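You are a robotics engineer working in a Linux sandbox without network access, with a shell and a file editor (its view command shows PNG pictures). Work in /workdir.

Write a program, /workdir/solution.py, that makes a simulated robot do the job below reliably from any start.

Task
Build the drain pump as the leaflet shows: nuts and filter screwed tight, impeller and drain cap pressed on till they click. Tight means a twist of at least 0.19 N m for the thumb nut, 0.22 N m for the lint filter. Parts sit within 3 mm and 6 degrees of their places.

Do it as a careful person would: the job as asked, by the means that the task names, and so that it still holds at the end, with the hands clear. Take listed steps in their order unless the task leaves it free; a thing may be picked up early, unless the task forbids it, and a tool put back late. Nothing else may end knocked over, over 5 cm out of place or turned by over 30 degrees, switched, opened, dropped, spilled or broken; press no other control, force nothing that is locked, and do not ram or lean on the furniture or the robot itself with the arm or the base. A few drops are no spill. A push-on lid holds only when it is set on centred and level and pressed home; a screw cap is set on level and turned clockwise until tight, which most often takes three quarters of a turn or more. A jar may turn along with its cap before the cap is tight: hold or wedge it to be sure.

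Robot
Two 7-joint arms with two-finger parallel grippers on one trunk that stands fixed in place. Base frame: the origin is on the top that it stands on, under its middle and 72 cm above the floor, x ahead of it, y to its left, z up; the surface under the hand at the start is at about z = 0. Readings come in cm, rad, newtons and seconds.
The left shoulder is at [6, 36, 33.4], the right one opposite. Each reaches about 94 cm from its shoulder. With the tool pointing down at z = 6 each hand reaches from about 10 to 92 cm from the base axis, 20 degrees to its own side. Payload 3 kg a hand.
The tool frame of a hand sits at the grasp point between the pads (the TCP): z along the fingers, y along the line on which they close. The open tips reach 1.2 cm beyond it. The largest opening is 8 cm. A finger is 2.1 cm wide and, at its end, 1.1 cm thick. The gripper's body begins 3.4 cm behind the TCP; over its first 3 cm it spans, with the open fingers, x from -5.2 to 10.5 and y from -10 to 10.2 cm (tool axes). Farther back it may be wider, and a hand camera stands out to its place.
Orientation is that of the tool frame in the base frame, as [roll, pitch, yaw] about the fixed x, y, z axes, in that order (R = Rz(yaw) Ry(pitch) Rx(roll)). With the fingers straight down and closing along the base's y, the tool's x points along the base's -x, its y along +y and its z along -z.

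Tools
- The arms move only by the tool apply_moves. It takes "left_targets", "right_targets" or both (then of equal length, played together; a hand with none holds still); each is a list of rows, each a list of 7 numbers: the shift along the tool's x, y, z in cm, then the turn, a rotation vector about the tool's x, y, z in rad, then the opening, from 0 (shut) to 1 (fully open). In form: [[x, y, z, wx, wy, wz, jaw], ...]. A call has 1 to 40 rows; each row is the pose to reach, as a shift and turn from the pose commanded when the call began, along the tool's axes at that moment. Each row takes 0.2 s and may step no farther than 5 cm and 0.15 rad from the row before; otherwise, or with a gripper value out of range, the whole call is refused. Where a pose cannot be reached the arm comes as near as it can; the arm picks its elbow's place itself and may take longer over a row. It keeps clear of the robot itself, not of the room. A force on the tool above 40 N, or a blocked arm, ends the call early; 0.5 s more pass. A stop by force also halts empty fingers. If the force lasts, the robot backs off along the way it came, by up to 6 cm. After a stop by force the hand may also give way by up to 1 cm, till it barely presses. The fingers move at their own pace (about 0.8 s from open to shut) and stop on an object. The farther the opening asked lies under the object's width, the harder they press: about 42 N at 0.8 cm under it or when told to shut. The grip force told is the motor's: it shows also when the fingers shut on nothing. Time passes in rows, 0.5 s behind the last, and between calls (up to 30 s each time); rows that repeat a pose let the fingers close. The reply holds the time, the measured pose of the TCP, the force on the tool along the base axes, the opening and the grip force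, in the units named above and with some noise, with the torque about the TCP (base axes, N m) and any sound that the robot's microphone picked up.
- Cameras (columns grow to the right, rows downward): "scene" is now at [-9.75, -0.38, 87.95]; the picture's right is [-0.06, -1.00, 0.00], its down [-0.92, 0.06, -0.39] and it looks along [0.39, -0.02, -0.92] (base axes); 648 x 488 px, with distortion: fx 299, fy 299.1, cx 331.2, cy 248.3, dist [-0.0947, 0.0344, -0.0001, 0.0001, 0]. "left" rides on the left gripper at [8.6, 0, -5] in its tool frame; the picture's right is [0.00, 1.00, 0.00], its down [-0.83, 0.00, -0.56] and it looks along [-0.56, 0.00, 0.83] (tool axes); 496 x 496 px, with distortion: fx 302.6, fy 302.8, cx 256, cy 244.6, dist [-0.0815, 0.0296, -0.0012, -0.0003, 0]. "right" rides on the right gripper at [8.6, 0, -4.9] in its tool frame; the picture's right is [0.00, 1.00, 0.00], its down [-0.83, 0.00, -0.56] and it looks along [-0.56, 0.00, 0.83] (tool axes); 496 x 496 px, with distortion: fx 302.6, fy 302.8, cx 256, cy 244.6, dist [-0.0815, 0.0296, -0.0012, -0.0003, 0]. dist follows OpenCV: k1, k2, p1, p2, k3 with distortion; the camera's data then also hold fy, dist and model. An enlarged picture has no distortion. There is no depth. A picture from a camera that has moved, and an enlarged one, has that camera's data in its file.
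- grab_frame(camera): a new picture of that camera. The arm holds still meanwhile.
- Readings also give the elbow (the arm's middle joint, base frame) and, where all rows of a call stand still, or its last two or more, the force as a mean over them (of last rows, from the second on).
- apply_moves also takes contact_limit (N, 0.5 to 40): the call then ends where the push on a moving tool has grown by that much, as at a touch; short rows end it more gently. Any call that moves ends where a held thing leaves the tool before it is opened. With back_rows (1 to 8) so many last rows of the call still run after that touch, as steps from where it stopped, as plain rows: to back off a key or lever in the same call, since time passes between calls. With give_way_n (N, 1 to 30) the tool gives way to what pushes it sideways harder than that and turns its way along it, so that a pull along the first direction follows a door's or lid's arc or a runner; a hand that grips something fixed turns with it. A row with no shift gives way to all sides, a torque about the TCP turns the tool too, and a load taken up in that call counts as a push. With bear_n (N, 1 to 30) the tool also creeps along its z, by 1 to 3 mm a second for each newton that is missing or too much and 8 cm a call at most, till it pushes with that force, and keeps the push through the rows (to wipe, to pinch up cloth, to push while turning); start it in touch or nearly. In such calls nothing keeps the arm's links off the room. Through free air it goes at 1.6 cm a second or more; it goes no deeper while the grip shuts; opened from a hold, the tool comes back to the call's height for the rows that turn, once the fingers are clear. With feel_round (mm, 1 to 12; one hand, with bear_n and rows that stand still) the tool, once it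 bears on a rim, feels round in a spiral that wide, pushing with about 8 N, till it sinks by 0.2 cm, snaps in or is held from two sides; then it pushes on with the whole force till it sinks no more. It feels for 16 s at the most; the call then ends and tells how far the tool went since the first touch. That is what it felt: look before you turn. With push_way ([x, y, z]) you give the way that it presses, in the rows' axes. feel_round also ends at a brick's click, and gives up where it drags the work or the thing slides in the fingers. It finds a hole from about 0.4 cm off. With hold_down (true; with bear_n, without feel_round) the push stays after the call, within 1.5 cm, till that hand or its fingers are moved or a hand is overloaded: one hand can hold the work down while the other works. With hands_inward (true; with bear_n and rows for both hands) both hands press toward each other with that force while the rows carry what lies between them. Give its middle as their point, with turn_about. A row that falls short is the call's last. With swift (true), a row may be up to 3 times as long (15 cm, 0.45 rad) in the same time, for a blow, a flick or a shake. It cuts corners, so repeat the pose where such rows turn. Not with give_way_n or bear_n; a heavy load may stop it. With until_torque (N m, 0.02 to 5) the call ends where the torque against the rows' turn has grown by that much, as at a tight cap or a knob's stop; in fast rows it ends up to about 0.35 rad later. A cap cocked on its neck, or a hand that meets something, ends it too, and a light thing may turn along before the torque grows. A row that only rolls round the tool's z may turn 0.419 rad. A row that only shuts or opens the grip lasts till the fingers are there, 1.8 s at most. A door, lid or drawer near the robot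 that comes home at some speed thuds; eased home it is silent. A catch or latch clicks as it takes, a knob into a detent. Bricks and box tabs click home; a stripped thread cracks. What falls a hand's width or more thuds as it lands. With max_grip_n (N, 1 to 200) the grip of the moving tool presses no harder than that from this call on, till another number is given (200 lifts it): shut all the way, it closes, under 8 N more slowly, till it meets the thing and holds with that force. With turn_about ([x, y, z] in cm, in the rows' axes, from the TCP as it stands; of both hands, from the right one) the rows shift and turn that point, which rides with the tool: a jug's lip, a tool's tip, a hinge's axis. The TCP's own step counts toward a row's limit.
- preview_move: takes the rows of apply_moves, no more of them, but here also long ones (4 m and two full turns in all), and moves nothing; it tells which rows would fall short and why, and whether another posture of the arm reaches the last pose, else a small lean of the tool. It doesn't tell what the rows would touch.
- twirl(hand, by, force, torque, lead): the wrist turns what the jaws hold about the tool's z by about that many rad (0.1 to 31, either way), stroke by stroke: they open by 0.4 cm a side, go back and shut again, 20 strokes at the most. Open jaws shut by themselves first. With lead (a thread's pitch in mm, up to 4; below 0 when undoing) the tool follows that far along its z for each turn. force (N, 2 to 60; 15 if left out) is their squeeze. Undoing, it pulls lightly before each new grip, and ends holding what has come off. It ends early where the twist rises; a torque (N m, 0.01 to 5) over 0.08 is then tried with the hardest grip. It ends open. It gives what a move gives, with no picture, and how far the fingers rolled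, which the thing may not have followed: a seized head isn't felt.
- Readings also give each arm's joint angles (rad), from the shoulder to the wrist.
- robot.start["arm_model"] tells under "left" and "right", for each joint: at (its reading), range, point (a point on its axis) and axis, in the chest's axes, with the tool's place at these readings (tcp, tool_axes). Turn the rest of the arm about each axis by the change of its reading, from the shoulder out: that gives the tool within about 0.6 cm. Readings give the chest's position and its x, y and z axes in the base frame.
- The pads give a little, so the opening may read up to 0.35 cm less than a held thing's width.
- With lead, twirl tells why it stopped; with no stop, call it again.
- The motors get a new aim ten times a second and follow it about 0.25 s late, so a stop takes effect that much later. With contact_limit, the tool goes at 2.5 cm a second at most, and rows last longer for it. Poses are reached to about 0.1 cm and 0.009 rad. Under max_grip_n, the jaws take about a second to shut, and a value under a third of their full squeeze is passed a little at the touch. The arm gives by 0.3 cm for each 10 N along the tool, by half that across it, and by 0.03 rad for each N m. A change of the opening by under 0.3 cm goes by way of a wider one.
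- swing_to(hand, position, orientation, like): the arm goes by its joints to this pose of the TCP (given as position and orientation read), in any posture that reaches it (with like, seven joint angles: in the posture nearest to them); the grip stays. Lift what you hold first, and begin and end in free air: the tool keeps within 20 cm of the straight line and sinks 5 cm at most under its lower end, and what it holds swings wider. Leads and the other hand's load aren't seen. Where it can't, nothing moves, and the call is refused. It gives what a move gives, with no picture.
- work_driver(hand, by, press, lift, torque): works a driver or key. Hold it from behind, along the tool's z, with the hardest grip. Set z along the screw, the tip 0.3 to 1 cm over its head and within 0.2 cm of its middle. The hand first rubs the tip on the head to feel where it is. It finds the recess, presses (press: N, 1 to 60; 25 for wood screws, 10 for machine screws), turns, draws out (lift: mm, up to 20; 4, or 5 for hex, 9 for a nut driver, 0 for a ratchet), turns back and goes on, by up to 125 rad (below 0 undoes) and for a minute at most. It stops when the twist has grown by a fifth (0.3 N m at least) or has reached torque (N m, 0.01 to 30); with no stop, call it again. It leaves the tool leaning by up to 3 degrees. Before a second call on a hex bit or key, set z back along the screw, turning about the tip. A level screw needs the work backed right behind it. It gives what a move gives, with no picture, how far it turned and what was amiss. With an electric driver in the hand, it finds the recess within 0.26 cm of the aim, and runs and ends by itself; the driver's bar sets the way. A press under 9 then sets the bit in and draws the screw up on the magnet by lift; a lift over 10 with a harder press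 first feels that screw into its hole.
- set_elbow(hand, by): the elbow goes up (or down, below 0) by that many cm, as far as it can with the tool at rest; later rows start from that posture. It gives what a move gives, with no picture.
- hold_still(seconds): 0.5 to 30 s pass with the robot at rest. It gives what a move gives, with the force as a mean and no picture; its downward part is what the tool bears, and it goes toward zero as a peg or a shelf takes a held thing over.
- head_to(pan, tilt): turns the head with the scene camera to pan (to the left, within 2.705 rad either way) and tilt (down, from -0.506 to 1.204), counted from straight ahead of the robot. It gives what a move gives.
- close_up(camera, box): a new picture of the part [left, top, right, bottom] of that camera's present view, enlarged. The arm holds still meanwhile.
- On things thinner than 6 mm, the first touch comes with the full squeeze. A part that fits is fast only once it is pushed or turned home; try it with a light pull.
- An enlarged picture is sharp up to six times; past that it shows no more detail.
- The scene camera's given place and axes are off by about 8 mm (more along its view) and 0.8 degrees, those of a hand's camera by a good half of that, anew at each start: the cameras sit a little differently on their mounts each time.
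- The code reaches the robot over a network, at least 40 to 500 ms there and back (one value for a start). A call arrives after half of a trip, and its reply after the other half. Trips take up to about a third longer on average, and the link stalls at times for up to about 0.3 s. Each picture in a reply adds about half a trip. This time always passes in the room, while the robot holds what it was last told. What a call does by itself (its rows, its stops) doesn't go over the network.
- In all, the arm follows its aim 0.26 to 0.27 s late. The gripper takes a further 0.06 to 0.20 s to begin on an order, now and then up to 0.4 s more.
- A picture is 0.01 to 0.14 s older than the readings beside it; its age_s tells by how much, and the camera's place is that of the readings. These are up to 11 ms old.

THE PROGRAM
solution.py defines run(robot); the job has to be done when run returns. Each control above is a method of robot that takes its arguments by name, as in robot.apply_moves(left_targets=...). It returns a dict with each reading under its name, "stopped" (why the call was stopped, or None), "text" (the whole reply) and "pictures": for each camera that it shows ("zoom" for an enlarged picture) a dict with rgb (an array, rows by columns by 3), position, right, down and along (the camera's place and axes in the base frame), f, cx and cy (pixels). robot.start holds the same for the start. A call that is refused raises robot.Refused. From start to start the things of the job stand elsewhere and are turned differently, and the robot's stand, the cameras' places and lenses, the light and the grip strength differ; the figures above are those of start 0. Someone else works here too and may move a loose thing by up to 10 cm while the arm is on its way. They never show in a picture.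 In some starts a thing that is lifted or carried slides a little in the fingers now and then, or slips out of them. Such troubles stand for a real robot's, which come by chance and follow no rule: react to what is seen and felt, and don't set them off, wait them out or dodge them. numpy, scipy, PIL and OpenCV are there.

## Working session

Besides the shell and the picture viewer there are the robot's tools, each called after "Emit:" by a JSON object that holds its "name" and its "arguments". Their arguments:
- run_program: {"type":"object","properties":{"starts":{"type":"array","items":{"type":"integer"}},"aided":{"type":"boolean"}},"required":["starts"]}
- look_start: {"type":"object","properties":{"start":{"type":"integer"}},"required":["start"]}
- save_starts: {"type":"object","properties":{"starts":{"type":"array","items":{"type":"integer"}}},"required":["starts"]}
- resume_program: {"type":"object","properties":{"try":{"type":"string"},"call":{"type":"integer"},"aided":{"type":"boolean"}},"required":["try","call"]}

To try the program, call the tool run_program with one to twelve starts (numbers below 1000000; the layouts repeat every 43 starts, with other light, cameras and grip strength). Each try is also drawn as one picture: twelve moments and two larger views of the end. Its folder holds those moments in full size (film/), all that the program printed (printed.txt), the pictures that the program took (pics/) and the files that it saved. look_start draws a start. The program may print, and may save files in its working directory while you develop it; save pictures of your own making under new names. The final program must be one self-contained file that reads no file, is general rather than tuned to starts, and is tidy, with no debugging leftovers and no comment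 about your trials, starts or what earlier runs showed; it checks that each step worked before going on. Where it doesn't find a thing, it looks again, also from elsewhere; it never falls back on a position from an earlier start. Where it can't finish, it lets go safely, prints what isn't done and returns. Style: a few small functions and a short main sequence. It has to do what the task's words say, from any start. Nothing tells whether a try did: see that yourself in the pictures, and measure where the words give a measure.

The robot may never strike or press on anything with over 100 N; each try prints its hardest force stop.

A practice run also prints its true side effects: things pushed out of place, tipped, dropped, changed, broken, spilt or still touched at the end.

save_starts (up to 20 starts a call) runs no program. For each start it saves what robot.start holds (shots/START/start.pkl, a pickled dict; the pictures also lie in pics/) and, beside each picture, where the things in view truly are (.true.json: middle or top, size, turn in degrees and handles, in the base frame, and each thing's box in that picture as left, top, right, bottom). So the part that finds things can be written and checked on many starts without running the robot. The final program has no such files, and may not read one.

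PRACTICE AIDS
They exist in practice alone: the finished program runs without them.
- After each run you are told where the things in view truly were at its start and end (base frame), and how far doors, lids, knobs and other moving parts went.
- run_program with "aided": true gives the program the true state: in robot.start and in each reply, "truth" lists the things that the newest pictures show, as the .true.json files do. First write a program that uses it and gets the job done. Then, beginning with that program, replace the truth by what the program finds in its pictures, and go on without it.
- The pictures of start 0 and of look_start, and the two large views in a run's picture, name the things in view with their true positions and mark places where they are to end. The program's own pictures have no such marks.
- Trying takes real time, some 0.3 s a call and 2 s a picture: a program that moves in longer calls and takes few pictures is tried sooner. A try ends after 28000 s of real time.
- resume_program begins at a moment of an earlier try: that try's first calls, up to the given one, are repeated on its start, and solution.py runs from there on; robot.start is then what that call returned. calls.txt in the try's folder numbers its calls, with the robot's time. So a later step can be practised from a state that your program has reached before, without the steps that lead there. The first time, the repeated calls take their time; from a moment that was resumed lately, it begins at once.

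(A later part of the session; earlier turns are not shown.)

```bash
cd /workdir; wc -l src/*.py exp/dev.py; cat mk.sh; cat src/a_base.py src/b_shapes.py
```

```text
   77 src/a_base.py
  168 src/b_shapes.py
  108 src/c_arm.py
   65 src/d_room.py
  186 src/e_sight.py
   69 src/f_parts.py
  134 src/g_cell.py
  224 src/h_find.py
  221 src/i_handle.py
  185 src/j_fit.py
   58 src/k_main.py
   63 exp/dev.py
 1558 total
#!/bin/sh
# mk.sh [files between the source and the dev harness]
cd /workdir; cat src/[a-y]_*.py "$@" exp/dev.py > solution.py
"""Builds the drain pump as its leaflet shows.  Lengths are in cm, poses are 4 x 4 matrices."""
from contextlib import contextmanager
from copy import copy
from dataclasses import dataclass
from itertools import product

import cv2
import numpy as np
from scipy import ndimage, optimize
from scipy.spatial.transform import Rotation

UP = np.array([0., 0., 1.])
PITCHES = (-28, 48)           # how far the hand can lean while its fingertips are at the table
NUT_TWIST, FILTER_TWIST = .26, .3         # N m, safely over the 0.19 and 0.22 that count as tight


class Trouble(Exception):
    """A step did not work out."""


class Missing(Exception):
    """A part cannot be found at all."""


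# ---------------------------------------------------------------- poses

def pose(position=(0, 0, 0), rotvec=(0, 0, 0)):
    matrix = np.eye(4)
    matrix[:3, :3] = Rotation.from_rotvec(np.array(rotvec, float)).as_matrix()
    matrix[:3, 3] = position
    return matrix


def shift(x=0., y=0., z=0.):
    return pose((x, y, z))


def spin(degrees):
    return pose(rotvec=(0, 0, np.radians(degrees)))


def tip(degrees):
    return pose(rotvec=(0, np.radians(degrees), 0))


def hand_down(yaw, pitch=0):
    """Fingers down, the camera's side toward yaw; a positive pitch raises the camera."""
    return spin(yaw) @ pose(rotvec=(np.pi, 0, 0)) @ tip(pitch)


def inv(matrix):
    return np.linalg.inv(matrix)


def carry(matrix, points):
    return points @ np.swapaxes(matrix[..., :3, :3], -1, -2) + matrix[..., None, :3, 3]


def rotvec(matrix):
    return Rotation.from_matrix(matrix[..., :3, :3]).as_rotvec()


def norm(vectors):
    return np.linalg.norm(vectors, axis=-1)


def unit(vectors):
    return vectors / (norm(vectors)[..., None] + 1e-12)


def angle(a, b):
    return np.degrees(np.arccos(np.clip(unit(np.asarray(a)) @ unit(np.asarray(b)), -1, 1)))


def heading(vector):
    return np.degrees(np.arctan2(vector[1], vector[0]))


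# ---------------------------------------------------------------- shapes

class Body:
    """What all solids have: a place, a box around them, and points on their skin."""

    def moved(self, matrix):
        body = copy(self)
        body.place, body.skin = matrix @ self.place, carry(matrix, self.skin)
        return body

    def crossing(self, points, eye):
        """The rays from the points to the eye, and where they enter and leave the box."""
        local = carry(inv(self.place), np.vstack([points, eye]))
        start, way = local[:-1], unit(local[-1] - local[:-1]) + 1e-9
        ends = (self.low + .015 - start) / way, (self.high - .015 - start) / way
        return start, way, np.minimum(*ends).max(1).clip(.05), np.maximum(*ends).min(1).clip(None, norm(eye - points))


class Turned(Body):
    """A body of revolution, given by its closed outline of (radius, height) corners."""
    GRAIN = .01

    def __init__(self, outline, place=np.eye(4), smooth=()):
        self.outline, self.place = np.array(outline, float), place
        (radius, top), foot = self.outline.max(0), self.outline[:, 1].min()
        self.low, self.high = np.array([-radius, -radius, foot]), np.array([radius, radius, top])
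        self.corner = np.array([0, foot]) - 3 * self.GRAIN
        cells = np.round((self.outline - self.corner) / self.GRAIN).astype(np.int32)
        section = cv2.fillPoly(np.zeros(cells.max(0)[::-1] + 4, np.uint8), [cells], 1)
        section[:, :3] = section[:, 3:4]
        self.section = cv2.erode(section, np.ones((5, 5))) > 0
        self.sides = list(zip(self.outline, np.roll(self.outline, -1, 0)))
        rims = [(index, self.circle(*corner)) for index, corner in enumerate(self.outline) if corner[0] > 0]
        self.rims = np.vstack([rim for _, rim in rims])
        corners = np.concatenate([[index] * len(rim) for index, rim in rims])
        normals = (np.roll(self.outline, -1, 0) - self.outline)[:, ::-1] * (1, -1)
        self.faces = normals[[corners - 1, corners]]
        self.sharp = ~np.isin(corners, smooth)
        self.skin = carry(place, np.vstack([self.circle(*corner)[:, 0] for a, b in self.sides
                                            for corner in np.linspace(a, b, int(norm(b - a) / .3) + 2)]))

    @staticmethod
    def circle(radius, height):
        around = np.linspace(0, 2 * np.pi, int(12 + 16 * radius), endpoint=False)
        cos, sin, flat = np.cos(around), np.sin(around), 0 * around
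        return np.stack([np.c_[radius * cos, radius * sin, flat + height], np.c_[-sin, cos, flat]], 1)

    def edges(self, eye):
        """Points and directions of the rims, and of the flanks as seen from the eye."""
        x, y, z = carry(inv(self.place), eye[None])[0]
        sight = (x, y, z) - self.rims[:, 0]
        facing = (self.faces * np.c_[(sight[:, :2] * unit(self.rims[:, 0, :2])).sum(1), sight[:, 2]]).sum(2)
        found = [self.rims[self.sharp | (facing.prod(0) < 0)]]
        for (r0, z0), (r1, z1) in self.sides:
            if z1 - z0 > .25 and r0 > 0:
                grazing = (r0 + (r1 - r0) * (z - z0) / (z1 - z0)) / (np.hypot(x, y) + 1e-6)
                for side in (1, -1) if abs(grazing) < 1 else ():
                    around = np.arctan2(y, x) + side * np.arccos(grazing)
                    ends = [(r * np.cos(around), r * np.sin(around), h) for r, h in ((r0, z0), (r1, z1))]
                    found.append(line(*np.array(ends)))
        return placed(self.place, np.vstack(found))

    def hides(self, points, eye):
        start, way, enter, leave = self.crossing(points, eye)
        hit = leave > enter
        along = enter[hit, None] + (leave - enter)[hit, None] * np.linspace(0, 1, 26) ** 1.5
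        x, y, z = start[hit].T[..., None] + way[hit].T[..., None] * along
        hit[hit] = lookup(self.section, (z - self.corner[1]) / self.GRAIN, (np.hypot(x, y) - self.corner[0]) / self.GRAIN).any(1)
        return hit


class Block(Body):
    """A box between two corners."""

    def __init__(self, low, high, place=np.eye(4), step=.3):
        self.low, self.high, self.place = np.minimum(low, high), np.maximum(low, high), place
        corners = np.stack(np.meshgrid(*zip(self.low, self.high)), -1).reshape(-1, 3)
        self.lines = np.vstack([line(a, b) for a in corners for b in corners if (a < b).sum() == 1 > (a > b).sum()])
        ticks = [np.linspace(a, b, int((b - a) / step) + 2) for a, b in zip(self.low, self.high)]
        grid = np.stack(np.meshgrid(*ticks), -1).reshape(-1, 3)
        self.skin = carry(place, grid[((grid == self.low) | (grid == self.high)).any(1)])

    def edges(self, eye):
        return placed(self.place, self.lines)

    def hides(self, points, eye):
        _, _, enter, leave = self.crossing(points, eye)
        return leave > enter


def line(start, end):
    count = int(min(norm(end - start) / .3, 24)) + 1
    points = start + (end - start) * ((np.arange(count) + .5) / count)[:, None]
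    return np.stack([points, np.tile(unit(end - start), (count, 1))], 1)


def placed(matrix, edges):
    return np.stack([carry(matrix, edges[:, 0]), edges[:, 1] @ matrix[:3, :3].T], 1)


def lookup(table, row, column):
    return table[np.clip(row + .5, 0, len(table) - 1).astype(int), np.clip(column + .5, 0, table.shape[1] - 1).astype(int)]


def skin(shape):
    return np.vstack([body.skin for body in shape])


def moved(shape, matrix):
    return [body.moved(matrix) for body in shape]


def ball(centre, radius):
    heights = np.linspace(-1, 1, 400)
    around, girth = 2.4 * np.arange(400), np.sqrt(1 - heights ** 2)
    return centre + radius * np.c_[girth * np.cos(around), girth * np.sin(around), heights]


def pipe(azimuth, height, radius, length):
    return Turned([(radius - .22, 2.4), (radius, 2.4), (radius, length - .5), (radius + .1, length - .5),
                   (radius, length), (radius - .22, length)], shift(z=height) @ spin(azimuth) @ tip(90), (0, 1, 2))


def washer(bore, radius, height, bevel=.08):
    return [Turned([(bore + bevel, 0), (radius - bevel, 0), (radius, bevel), (radius, height - bevel), (radius - bevel, height),
                    (bore + bevel, height), (bore, height - bevel), (bore, bevel)], smooth=range(8))]


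def fingers(gap):
    return [Block((-.92, side * gap / 2, -.6), (.92, side * (gap / 2 + 1.45), 1.15)) for side in (1, -1)] + [
        Block((-1.05, side * (gap / 2 + .3), -3.4), (1.05, side * (gap / 2 + 2.65), -.6)) for side in (1, -1)]


# Each shape has its z along its axis and its origin in the middle of its foot.
ROD, NIPPLE = 4.6, np.array([-3.31, -3.31, 3.35])
MOTOR = [Turned([(1.045, 3), (1.5, 3), (1.5, 5.4), (3.1, 5.4), (3.1, 6.2), (2.25, 6.2), (2.25, 6.95), (2.1, 7.1),
                 (1.85, 7.1), (1.85, 6.2), (1.16, 6.2), (1.045, 6.08)], smooth=(0, 1, 2, 3)),
         Block((-4.8, -8, 0), (7.2, 8, 1))] + [
    Turned([(0, 6.2), (.3, 6.2), (.3, 15.2), (.2, 15.32), (0, 15.32)], shift(y=y), (1,)) for y in (ROD, -ROD)]
COILS = [Block((2.8, -4.4, 1), (6.6, 4.4, 6)), Block((-2.4, -2.8, 1), (2.8, 2.8, 5.4)), Block((-.9, -5.4, 5.4), (.9, 5.4, 6.15))]
BOARD = [Block((-10.5, -31, -1), (14.5, 31, 0), step=.24)]
RAILS = [Block((x - 3.25, y + side - .3, 0), (x + 3.25, y + side + .3, .8), step=.2)
         for x, y in ((3, 21.5), (10.4, 25)) for side in (1.1, -1.1)]
CUP = [Turned([(1.05, 0), (1.5, 0), (1.5, 1), (1.05, 1)], shift(9.1, 12.45))]
LEAFLET = [Block((0, -21, 0), (.1, 21, 28.2), shift(-9.65) @ tip(20), .24)]
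ROTOR = [Turned([(0, 0), (.81, 0), (.96, .15), (.96, 3.2), (.4, 3.2), (.4, 6.88), (.3, 6.98), (0, 6.98)])]
BEARING = [Turned([(.55, 0), (.89, 0), (.99, .1), (.99, .6), (1.4, .6), (1.4, 1.6), (.44, 1.6), (.44, .13)])]
SEAL = [Turned([(.53, 0), (1.02, 0), (1.1, .08), (1.1, .83), (1.02, .91), (.53, .91), (.445, .83), (.445, .08)])]
IMPELLER = [Turned([(.5, 0), (1.9, 0), (1.9, .2), (.85, .25), (.85, 1.6), (.6, 1.9), (0, 1.9), (0, 1.5), (.4, 1.5), (.4, .1)],
                   smooth=(3, 4, 8))] + [Block((.85, -.1, .2), (1.87, .1, 1.3), spin(a)) for a in (0, 90, 180, 270)]
RINGS = RED_RING, GREEN_RING = washer(2.33, 2.9, .4), washer(2.45, 2.9, .4)
HOUSING = [Turned([(2.3, 0), (2.9, 0), (2.9, 7.5), (2.25, 7.5), (2.25, 7.97), (2.1, 8.12), (2.1, 7.1), (2.3, 7.1)], smooth=(4, 7)),
           pipe(132, 4.03, 1.45, 5.66), pipe(9.6, 2.38, 1.05, 5.25),
           Turned([(0, -1.4), (.48, -1.4), (.48, -.25), (.7, -.25), (.7, 0), (.48, 0), (.48, .9), (.38, 1), (0, 1)],
                  pose(NIPPLE), (1,))] + [
    body for side in (1, -1) for body in (Block((-1, side * 2.7, 6.7), (1, side * 5.6, 7.48)),
                                          Turned([(.38, 7.49), (.39, 7.5)], shift(y=side * ROD), (1,)))]
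NUT = [Turned([(.34, 0), (.74, 0), (.74, 1.2), (1.21, 1.2), (1.21, 2.4), (.34, 2.4)])]
FILTER = [Turned([(0, 0), (1.85, 0), (1.85, 3.69), (2.9, 3.69), (2.9, 4.6), (2.75, 4.75), (0, 4.75)]),
          Block((-2.18, -.62, 4.75), (2.18, .62, 7.19))]
CAP = [Turned([(.53, 0), (.89, 0), (.89, 1.7), (.72, 2), (0, 2), (0, 1.5), (.5, 1.5)], smooth=(2, 6))]

# The right hand without its fingers, in the tool frame; the left one is its mirror image.
HAND = np.vstack([ball((0, 5.45, -7.95), 5.65), ball((0, -5.4, -8.25), 5.25)] + [Block(*corners, step=.9).skin for corners in (
    ((-3.15, -10.2, -10), (3.15, 10.2, -3.4)), ((-5.2, -1.6, -8.5), (-3, 1.6, -4.5)), ((3, -.7, -10), (8.5, .7, -7.4)))] + [
    Block((-1.15, -1.15, -2.45), (1.15, 1.15, 0), shift(8.6, 0, -5) @ tip(-34), .9).skin])
```

```bash
cd /workdir; cat src/c_arm.py src/d_room.py
```

```text
# ---------------------------------------------------------------- arms

class Arm:
    """One arm: its readings, its kinematics and its moves."""

    def __init__(self, robot, side):
        self.robot, self.side = robot, side
        model = robot.start["arm_model"][side]
        chest = np.array(robot.start["chest position"])
        self.rest, self.limits = np.array(model["at"]), np.array(model["range"])
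        self.pivots, self.axes = np.array(model["point"]) + chest, unit(np.array(model["axis"]))
        self.screws = np.zeros((7, 4, 4))
        self.screws[:, :3, :3] = np.cross(np.eye(3), self.axes[:, None])
        self.screws[:, :3, 3] = np.cross(self.pivots, self.axes)
        self.rest_tool = pose(model["tcp"] + chest, rotvec(np.array(model["tool_axes"]).T))
        self.outward = 1 if side == "left" else -1
        self.opening, self.clicked = 8., False
        self.shunned = []         # tool poses that it has tried in vain
        self.read(robot.start)

    def read(self, reply):
        self.tool = pose(reply[self.side + "_position"])
        self.tool[:3, :3] = Rotation.from_euler("xyz", reply[self.side + "_orientation"]).as_matrix()
        self.joints = np.array(reply[self.side + "_joint angles"])
        self.gap, self.push = reply[self.side + "_finger_gap"], reply[self.side + "_force"][2]
        self.clicked |= "snap" in str(reply.get("heard"))
        return reply

    def chain(self, joints):
        """Tool poses, pivots and axes for an array of postures."""
        frame, frames = np.eye(4), []
        for screw, turn in zip(self.screws, (joints - self.rest).T[..., None, None]):
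            frame = frame @ (np.eye(4) + np.sin(turn) * screw + (1 - np.cos(turn)) * (screw @ screw))
            frames.append(frame)
        frames = np.stack(frames, 1)
        axes = frames[..., :3, :3] @ self.axes[..., None]
        return frame @ self.rest_tool, carry(frames, self.pivots[:, None])[:, :, 0], axes[..., 0]

    def links(self):
        """Points along the middle of the arm, from its foot to its tool."""
        corners = np.vstack([self.pivots[0] * (1, 1, 0), self.chain(self.joints[None])[1][0], self.tool[:3, 3]])
        return np.vstack(np.linspace(corners[:-1], corners[1:], 8))

    def solve(self, tools, like=None, swivel=0.):
        """Postures for an array of tool poses, elbow up or like some given ones, and which the arm can take."""
        joints = np.zeros((len(tools), 7)) + ([0, .2, swivel, 2, 0, 1.1, -.8] if like is None else like)
        if like is None:
            away = tools[:, :3, 3] - 20 * tools[:, :3, 2] - self.pivots[0]
            joints[:, 0] = np.arctan2(away[:, 1], away[:, 0]) * self.axes[0, 2] - swivel
            joints[:, 6] += (rotvec(tools @ inv(self.chain(joints)[0])) * self.chain(joints)[2][:, 6]).sum(1)
        wanted, stiffness = joints.copy(), np.array([0, 0, 8, 0, 4, 0, 0])
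        for ease in np.r_[[1.] * 10, .1, .01, .001, .001]:
            now, pivots, axes = self.chain(joints)
            error = np.c_[tools[:, :3, 3] - now[:, :3, 3], 30 * rotvec(tools @ inv(now))]
            slope = np.concatenate([np.cross(axes, now[:, None, :3, 3] - pivots), 30 * axes], 2)
            pull = slope @ error[..., None] + (ease * stiffness * (wanted - joints))[..., None]
            step = np.linalg.solve(slope @ slope.transpose(0, 2, 1) + np.diag(1 + ease * stiffness), pull)[..., 0]
            joints += np.clip(step, -.4, .4)
        low, high = self.limits.T + np.outer([1, -1], [.08] * 6 + [.2 if like is None else .03])
        if like is None:
            joints[:, 6] = (joints[:, 6] - low[6]) % (2 * np.pi) + low[6]
        return joints, ((joints > low) & (joints < high)).all(1) & (joints[:, 3] > .65) & (norm(error) < .3)

    def swing(self, tool, joints):
        """Goes by the joints, in pieces that are short enough to keep to the planned way."""
        postures = np.linspace(self.joints, joints, int(abs(joints - self.joints)[:4].max()) + 2)[1:]
        for goal, posture in zip([*self.chain(postures)[0][:-1], tool], postures):
            try:
                reply = self.read(self.robot.swing_to(
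                    hand=self.side, position=goal[:3, 3].tolist(), like=posture.tolist(),
                    orientation=Rotation.from_matrix(goal[:3, :3]).as_euler("xyz").tolist()))
            except self.robot.Refused:
                reply = self.go(goal)
            if reply["stopped"]:
                break
        return reply

    def go(self, tool, step=3., hold=0, opening=None, **options):
        """A straight move of the tool, from where it is measured to be."""
        self.opening = self.opening if opening is None else min(opening, 8)
        way = inv(self.tool) @ tool
        way = np.r_[way[:3, 3], rotvec(way)]
        count = int(max(norm(way[:3]) / step, norm(way[3:]) / .12)) + 1
        parts = np.minimum(np.arange(1, count + hold + 1) / count, 1)[:40]
        return self.play(np.outer(parts, way).tolist(), **options)

    def play(self, rows, **options):
        return self.read(self.robot.apply_moves(**{self.side + "_targets": [[*row, self.opening / 8] for row in rows]}, **options))

    def bear(self, force, rows=3, **options):
        """Presses straight down with a force."""
        return self.play([[0] * 6] * rows, bear_n=force, push_way=(-self.tool[2, :3]).tolist(), **options)

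    def roll(self, turn, step, **options):
        """Turns the tool about its own axis, clockwise as seen from the wrist."""
        turns = np.linspace(0, turn, int(abs(turn) / step) + 2)[1:41]
        return self.play([[0] * 5 + [float(part)] for part in turns], **options)

    def roll_left(self):
        """How far the wrist can still turn clockwise."""
        sense = np.sign(self.axes[6] @ self.rest_tool[:3, 2])
        return ((self.limits[6] - self.joints[6]) * sense).max() - .3

    def ease(self):
        """Takes back what is left of a push."""
        if self.push > 2:
            self.go(shift(z=.04 * self.push) @ self.tool)

# ---------------------------------------------------------------- keeping clear

class Room:
    """A height map of everything that an arm must not touch."""
    CELL, CORNER, SIZE = .25, np.array([-20, -100]), (440, 800)

    def __init__(self, clouds, wall):
        self.heights = np.zeros(self.SIZE, np.float32)
        self.heights[int((wall - self.CORNER[0]) / self.CELL):] = 99
        points = np.vstack(clouds)
        cells = np.clip((points[:, :2] - self.CORNER) / self.CELL + .5, 0, np.subtract(self.SIZE, 1)).astype(int)
        np.maximum.at(self.heights, tuple(cells.T), points[:, 2])
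        self.widened = {}

    def above(self, points, margin):
        """How far the points are over whatever stands within the margin of them."""
        if margin not in self.widened:
            size = 2 * round(margin / self.CELL) + 1
            kernel = cv2.getStructuringElement(cv2.MORPH_ELLIPSE if margin < 6 else cv2.MORPH_RECT, (size, size))
            self.widened[margin] = cv2.dilate(self.heights, kernel)
        cells = (points[..., :2] - self.CORNER) / self.CELL
        return points[..., 2] - lookup(self.widened[margin], cells[..., 0], cells[..., 1])

    def headroom(self, arm, joints, margin=1., held=np.zeros((0, 3))):
        """For each posture, how far the hand's body, what it holds and the links are clear of the map and the other arm."""
        tools, pivots, _ = arm.chain(joints)
        hand = carry(tools, np.vstack([HAND * [1, -arm.outward, 1], held]))
        forearm = np.linspace(pivots[:, 3], pivots[:, 5], 7, axis=1)
        links = np.concatenate([forearm, carry(tools, np.array([[0, 0, -15], [0, 0, -21]]))], 1)
        upper_arm = (hand - (6, -34.5 * arm.outward, 33.4)).clip(None, (999, 999, 0))
        return np.min([self.above(hand, margin).min(1), self.above(links, 5).min(1) - 6,
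                       norm(upper_arm).min(1) - 14.3 - margin / 2], 0)


def column(x, y, radius, height):
    grid = np.mgrid[-radius:radius:.25, -radius:radius:.25].reshape(2, -1).T
    grid = grid[norm(grid) <= radius]
    return np.c_[grid + (x, y), np.full(len(grid), height)]


def raised(tool, height, slant):
    """A pose higher up than another; near a shoulder it slants away from that."""
    rise, wrist = max(0, height - tool[2, 3]), tool[:2, 3] - 12 * tool[:2, 2]
    away = wrist - (6, 36 * np.sign(wrist[1]))
    return shift(*unit(away) * np.clip(36 - norm(away), 0, slant * rise), rise) @ tool


def route(arm, room, tool, joints, load):
    """The lowest way to a pose: straight up, by the joints across, straight down.  None if there is none."""
    def clear(start, end, margin, air=None):
        headroom = room.headroom(arm, np.linspace(start, end, 30 if air else 8), margin, load)
        return headroom.min() > (air or min(0, headroom[0] - .5))

    ends = np.array([[raised(end, height, slant) for end in (arm.tool, tool)]
                     for height, slant in product(range(0, 46, 3), (0, .4, .9))])
    ends = ends[np.sort(np.unique(ends, axis=0, return_index=True)[1])]
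    postures, possible = arm.solve(ends.reshape(-1, 4, 4), np.tile([arm.joints, joints], (len(ends), 1)))
    postures, possible = postures.reshape(-1, 2, 7), possible.reshape(-1, 2)
    here = ends[:, 0, 2, 3] == arm.tool[2, 3]
    postures[here, 0], possible[here, 0] = arm.joints, True
    for margin, air in (2., 2.5), (1., .7):
        for way, (up, over) in zip(ends[possible.all(1)], postures[possible.all(1)]):
            if clear(up, over, margin, air) and clear(arm.joints, up, .25) and clear(joints, over, .25):
                return *way, over
```

```bash
cd /workdir; cat src/f_parts.py src/g_cell.py
```

```text
# ---------------------------------------------------------------- the parts

WOOD, BLUE, PAPER = (180, 150, 110), (82, 93, 100), (180, 170, 150)      # in the light that the parts' colours hold for


@dataclass(eq=False)
class Part:
    name: str
    shape: list
    colour: tuple
    girth: tuple              # from which height to which it is widest, and how wide
    lies: tuple               # the tilts at which it can lie on its side
    hold: np.ndarray          # the tool's pose on it when it goes in
    width: float              # the fingers' gap then
    seat: np.ndarray          # its place on the motor
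    mouth: float              # how far over its seat it first meets the pump
    drop: float               # how far over its seat the hand has brought it in
    yaws: tuple               # the headings over the motor at which the hand has room
    period: int = 1           # the turn about its axis after which it is the same
    onto: list = None         # the shape of the part that guides it, if that is not the motor
    place: np.ndarray = None  # where it was last known to be
    lost: bool = True
    mounted: bool = False

    def __post_init__(self):
        self.skin = skin(self.shape)
        self.middle = np.array([0, 0, self.skin[:, 2].max() / 2])
        self.radius = norm(self.skin - self.middle).max()
        self.plain = .72 - .03 * self.radius      # the share of its edges that leaves no doubt; big parts have faint ones
        self.two_sided = self.shape in (SEAL, RED_RING, GREEN_RING)

    def centre(self, place=None):
        return carry(self.place if place is None else place, self.middle[None])[0]

    @property
    def tilt(self):
        return angle(self.place[:3, 2], UP)


def pinch(height, yaw=0, pitch=0, across=0.):
    """The tool's pose with its fingertips at a height on the part's axis."""
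    return shift(z=height) @ hand_down(yaw, pitch) @ shift(-across, 0, -1.15)


def parts_in_order():
    between, around = (78, 102, 258, 282), tuple(range(0, 360, 15))
    return [
        Part("rotor", ROTOR, (50, 46, 43), (.2, 3.2, 1.92), (92,),
             pinch(6.1), .74, shift(z=2.2), 4.2, 1.55, between),
        Part("bearing", BEARING, (134, 100, 39), (.6, 1.6, 2.8), (55, 90),
             pinch(1.05, 0, -10, .45), 2.8, shift(z=5.6), 3.6, 2.4, between, onto=ROTOR),
        Part("shaft seal", SEAL, (58, 91, 145), (0, .9, 2.2), (90,),
             pinch(.42, 0, -10, .45), 2.2, shift(z=7.2), 2., 1.3, between, onto=ROTOR),
        Part("impeller", IMPELLER, (164, 133, 52), (0, 1.3, 3.8), (90, 150),
             pinch(.9, 45), 2.2, shift(z=8.1), 1.1, .7, between, 90, onto=ROTOR),
        Part("red seal", RED_RING, (159, 64, 52), (0, .4, 5.8), (),
             pinch(0, 0, -9, .45), 5.8, shift(z=6.2), 3.8, 2.88, between),
        Part("housing", HOUSING, (90, 90, 84), (4, 7.5, 5.8), (90,),
             pinch(6.2, 90), 5.8, shift(z=6.6), 2., 0, (90, 270), 360),
        *(Part(side + " nut", NUT, (74, 70, 67), (1.2, 2.4, 2.45), (70, 90),
               pinch(1.35), 2.45, shift(0, y, 14.1), 1.22, .55, around) for side, y in (("left", ROD), ("right", -ROD))),
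        Part("green seal", GREEN_RING, (64, 115, 70), (0, .4, 5.8), (),
             pinch(0), 5.8, shift(z=14.1), .62, .2, between, onto=HOUSING),
        Part("filter", FILTER, (189, 180, 160), (3.7, 4.7, 5.8), (74,),
             pinch(5.9), 1.25, shift(z=10.83), 3.9, 1, around, 180, onto=HOUSING),
        Part("drain cap", CAP, (159, 75, 28), (0, 1.7, 1.8), (90,),
             pinch(.85, 0, 30), 1.8, shift(z=6.6) @ pose(NIPPLE), 1, .6, (25, 20, 30, 15), onto=HOUSING)]


# ---------------------------------------------------------------- the workplace

class Cell:
    """The robot, and what is known of the things around it.  One arm works while the other is parked."""

    def __init__(self, robot):
        self.robot, self.parts = robot, parts_in_order()
        self.arms = [Arm(robot, "left"), Arm(robot, "right")]
        self.cameras = {arm: Camera(robot, arm.side, arm) for arm in self.arms}
        self.scene = Camera(robot, "scene")
        self.motor = self.board = self.leaflet = self.arm = self.held = self.in_hand = None

    def pump(self, without=None):
        """The shape of what is built so far, in the motor's frame."""
        return MOTOR + [body for part in self.parts if part.mounted and part is not without
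                        for body in moved(part.shape, part.seat)]

    def hover(self, part):
        """How far over its seat a part is clear of the pump."""
        return max(skin(self.pump())[:, 2].max() + 1.5 - part.seat[2, 3], part.mouth + 4)

    def loose(self, without=None):
        """The parts that are known to lie about."""
        return [part for part in self.parts if not part.lost and not part.mounted and part not in (without, self.held)]

    def on_board(self, points):
        """How far some points are inside the board's edge."""
        local = carry(inv(self.board), points)
        return np.minimum(local - BOARD[0].low, BOARD[0].high - local)[:, :2].min(1)

    def nearer_arm(self, point):
        return self.arms[int(point[1] < 0)]

    def ground(self):
        """The map of what a loose part can stand on."""
        return Room([carry(self.board, skin(BOARD + RAILS)), carry(self.motor, skin(MOTOR[1:2]))], wall=89)

    def room(self, arm, without=None, pump=True):
        clouds = [carry(self.board, skin(BOARD + RAILS + CUP)), carry(self.leaflet, skin(LEAFLET)), column(0, 0, 4, 99),
                  column(6, 36 * arm.outward, 9.7, 42), column(6, -36 * arm.outward, 9.7, 99), column(12, -74 * arm.outward, 12, 99)]
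        if pump:
            clouds.append(carry(self.motor, skin(self.pump() + COILS)))
        for part in self.loose(without):
            clouds += [carry(shift(x, y) @ part.place, part.skin) for x in (-.2, .2) for y in (-.2, .2)]
        return Room(clouds, wall=self.leaflet[0, 3] + 4)

    def load(self, gap):
        """The fingers and what they hold, as points in the tool frame."""
        return np.vstack([skin(fingers(gap))] + ([carry(self.in_hand, self.held.skin[::5])] if self.held else []))

    def check(self, reply, touch=False):
        """Raises trouble if the held part has slipped out, or a move was cut short that was not meant to touch."""
        if self.held and (self.arm.gap < .3 or "left the tool" in (reply["stopped"] or "")):
            part, self.held = self.held, None
            part.place, part.lost = self.arm.tool @ self.in_hand, True
            part.mounted = norm((part.place - self.motor @ part.seat)[:2, 3]) < 1
            raise Trouble(f"the {part.name} slipped out of the fingers")
        if reply["stopped"] and not touch:
            raise Trouble(reply["stopped"])

    def move(self, tool, **options):
        self.check(self.arm.go(tool, **options))
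        if norm((self.arm.tool - tool)[:3, 3]) > .8:
            self.arm.shunned.append(tool)
            raise Trouble(f"the {self.arm.side} arm falls short")

    def travel(self, arm, tools, costs=0., room=None, over=0.):
        """Takes the hand to a height over the handiest of some poses that it has room for, and tells which."""
        if arm is not self.arm:
            self.park()
            self.arm = arm
        room, load, tools = room or self.room(arm), self.load(arm.gap if self.held else arm.opening), np.array(tools)
        joints, fit = postures(arm, room, tools, load)
        costs = costs + fit + .15 * norm(joints - arm.joints)
        for detour in None, drawn_in(arm, arm.tool[:3, 3]), drawn_in(arm, tools[costs.argmin(), :3, 3]):
            if detour is not None and (way := route(arm, room, detour, arm.solve(detour[None])[0][0], load)):
                self.follow(way, detour)
            for index in np.argsort(costs)[:min(8, np.isfinite(costs).sum())]:
                if way := route(arm, room, shift(z=over) @ tools[index], joints[index], load):
                    self.follow(way, shift(z=over) @ tools[index])
                    return index
        raise Trouble(f"the {arm.side} arm finds no way there")

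    def follow(self, way, tool):
        up, over, joints = way
        if up[2, 3] > self.arm.tool[2, 3] + .1 or not self.held and abs(self.arm.gap - self.arm.opening) > .5:
            self.move(up)
        if abs(joints - self.arm.joints).max() > .3:
            self.check(self.arm.swing(over, joints))
        elif over[2, 3] > tool[2, 3] + .1:
            self.move(over)
        self.move(tool, hold=1)

    def clear_the_view(self):
        for arm in self.arms:
            self.arm = arm
            self.move(pose((42, arm.tool[1, 3], 40), rotvec(arm.tool)), step=4.5)
            self.move(drawn_in(arm, (99, 36 * arm.outward)), step=4.5)
            self.check(arm.swing(parked(arm), arm.solve(parked(arm)[None])[0][0]))
        self.arm = None

    def park(self):
        if self.arm:
            self.travel(self.arm, [parked(self.arm)])
        self.arm = None


def drawn_in(arm, toward):
    """The hand high up and near its shoulder, on the side of a point."""
    azimuth = np.clip(heading(np.subtract(toward[:2], (6, 36 * arm.outward))) * arm.outward, -45, 85) * arm.outward
    return shift(6, 36 * arm.outward, 38) @ spin(azimuth) @ shift(39) @ hand_down(180)


def parked(arm):
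    return drawn_in(arm, (0, 99 * arm.outward))


def postures(arm, room, tools, load):
    """Joint angles for some tool poses, and how tight each is; endless where the arm has no room or reach."""
    joints, tightness = np.zeros((len(tools), 7)), np.full(len(tools), np.inf)
    for swivel in 0, .6, -.6:
        todo = np.flatnonzero(np.isinf(tightness))
        if len(todo):
            joints[todo], possible = arm.solve(tools[todo], swivel=swivel)
            todo = todo[possible & (norm((arm.chain(joints[todo])[1][:, 5] - arm.pivots[0])[:, :2]) > 22)]
            for margin, air, cost in (1., -15, np.inf), (.25, .04, 3), (.5, .04, 1), (1., .04, .4), (2., .04, 0):
                if len(todo):
                    todo = todo[room.headroom(arm, joints[todo], margin, load) > air]
                    tightness[todo] = cost + abs(swivel) + .5 * (joints[todo, 5] < .2) + 8 * (joints[todo, 3] - 2.7).clip(0)
    for tool in arm.shunned:
        tightness += 5 * np.exp(-(norm((tools - tool)[:, :3, 3]) / 5) ** 2 - (norm(rotvec(tools @ inv(tool))) / .35) ** 2)
    return joints, tightness
```

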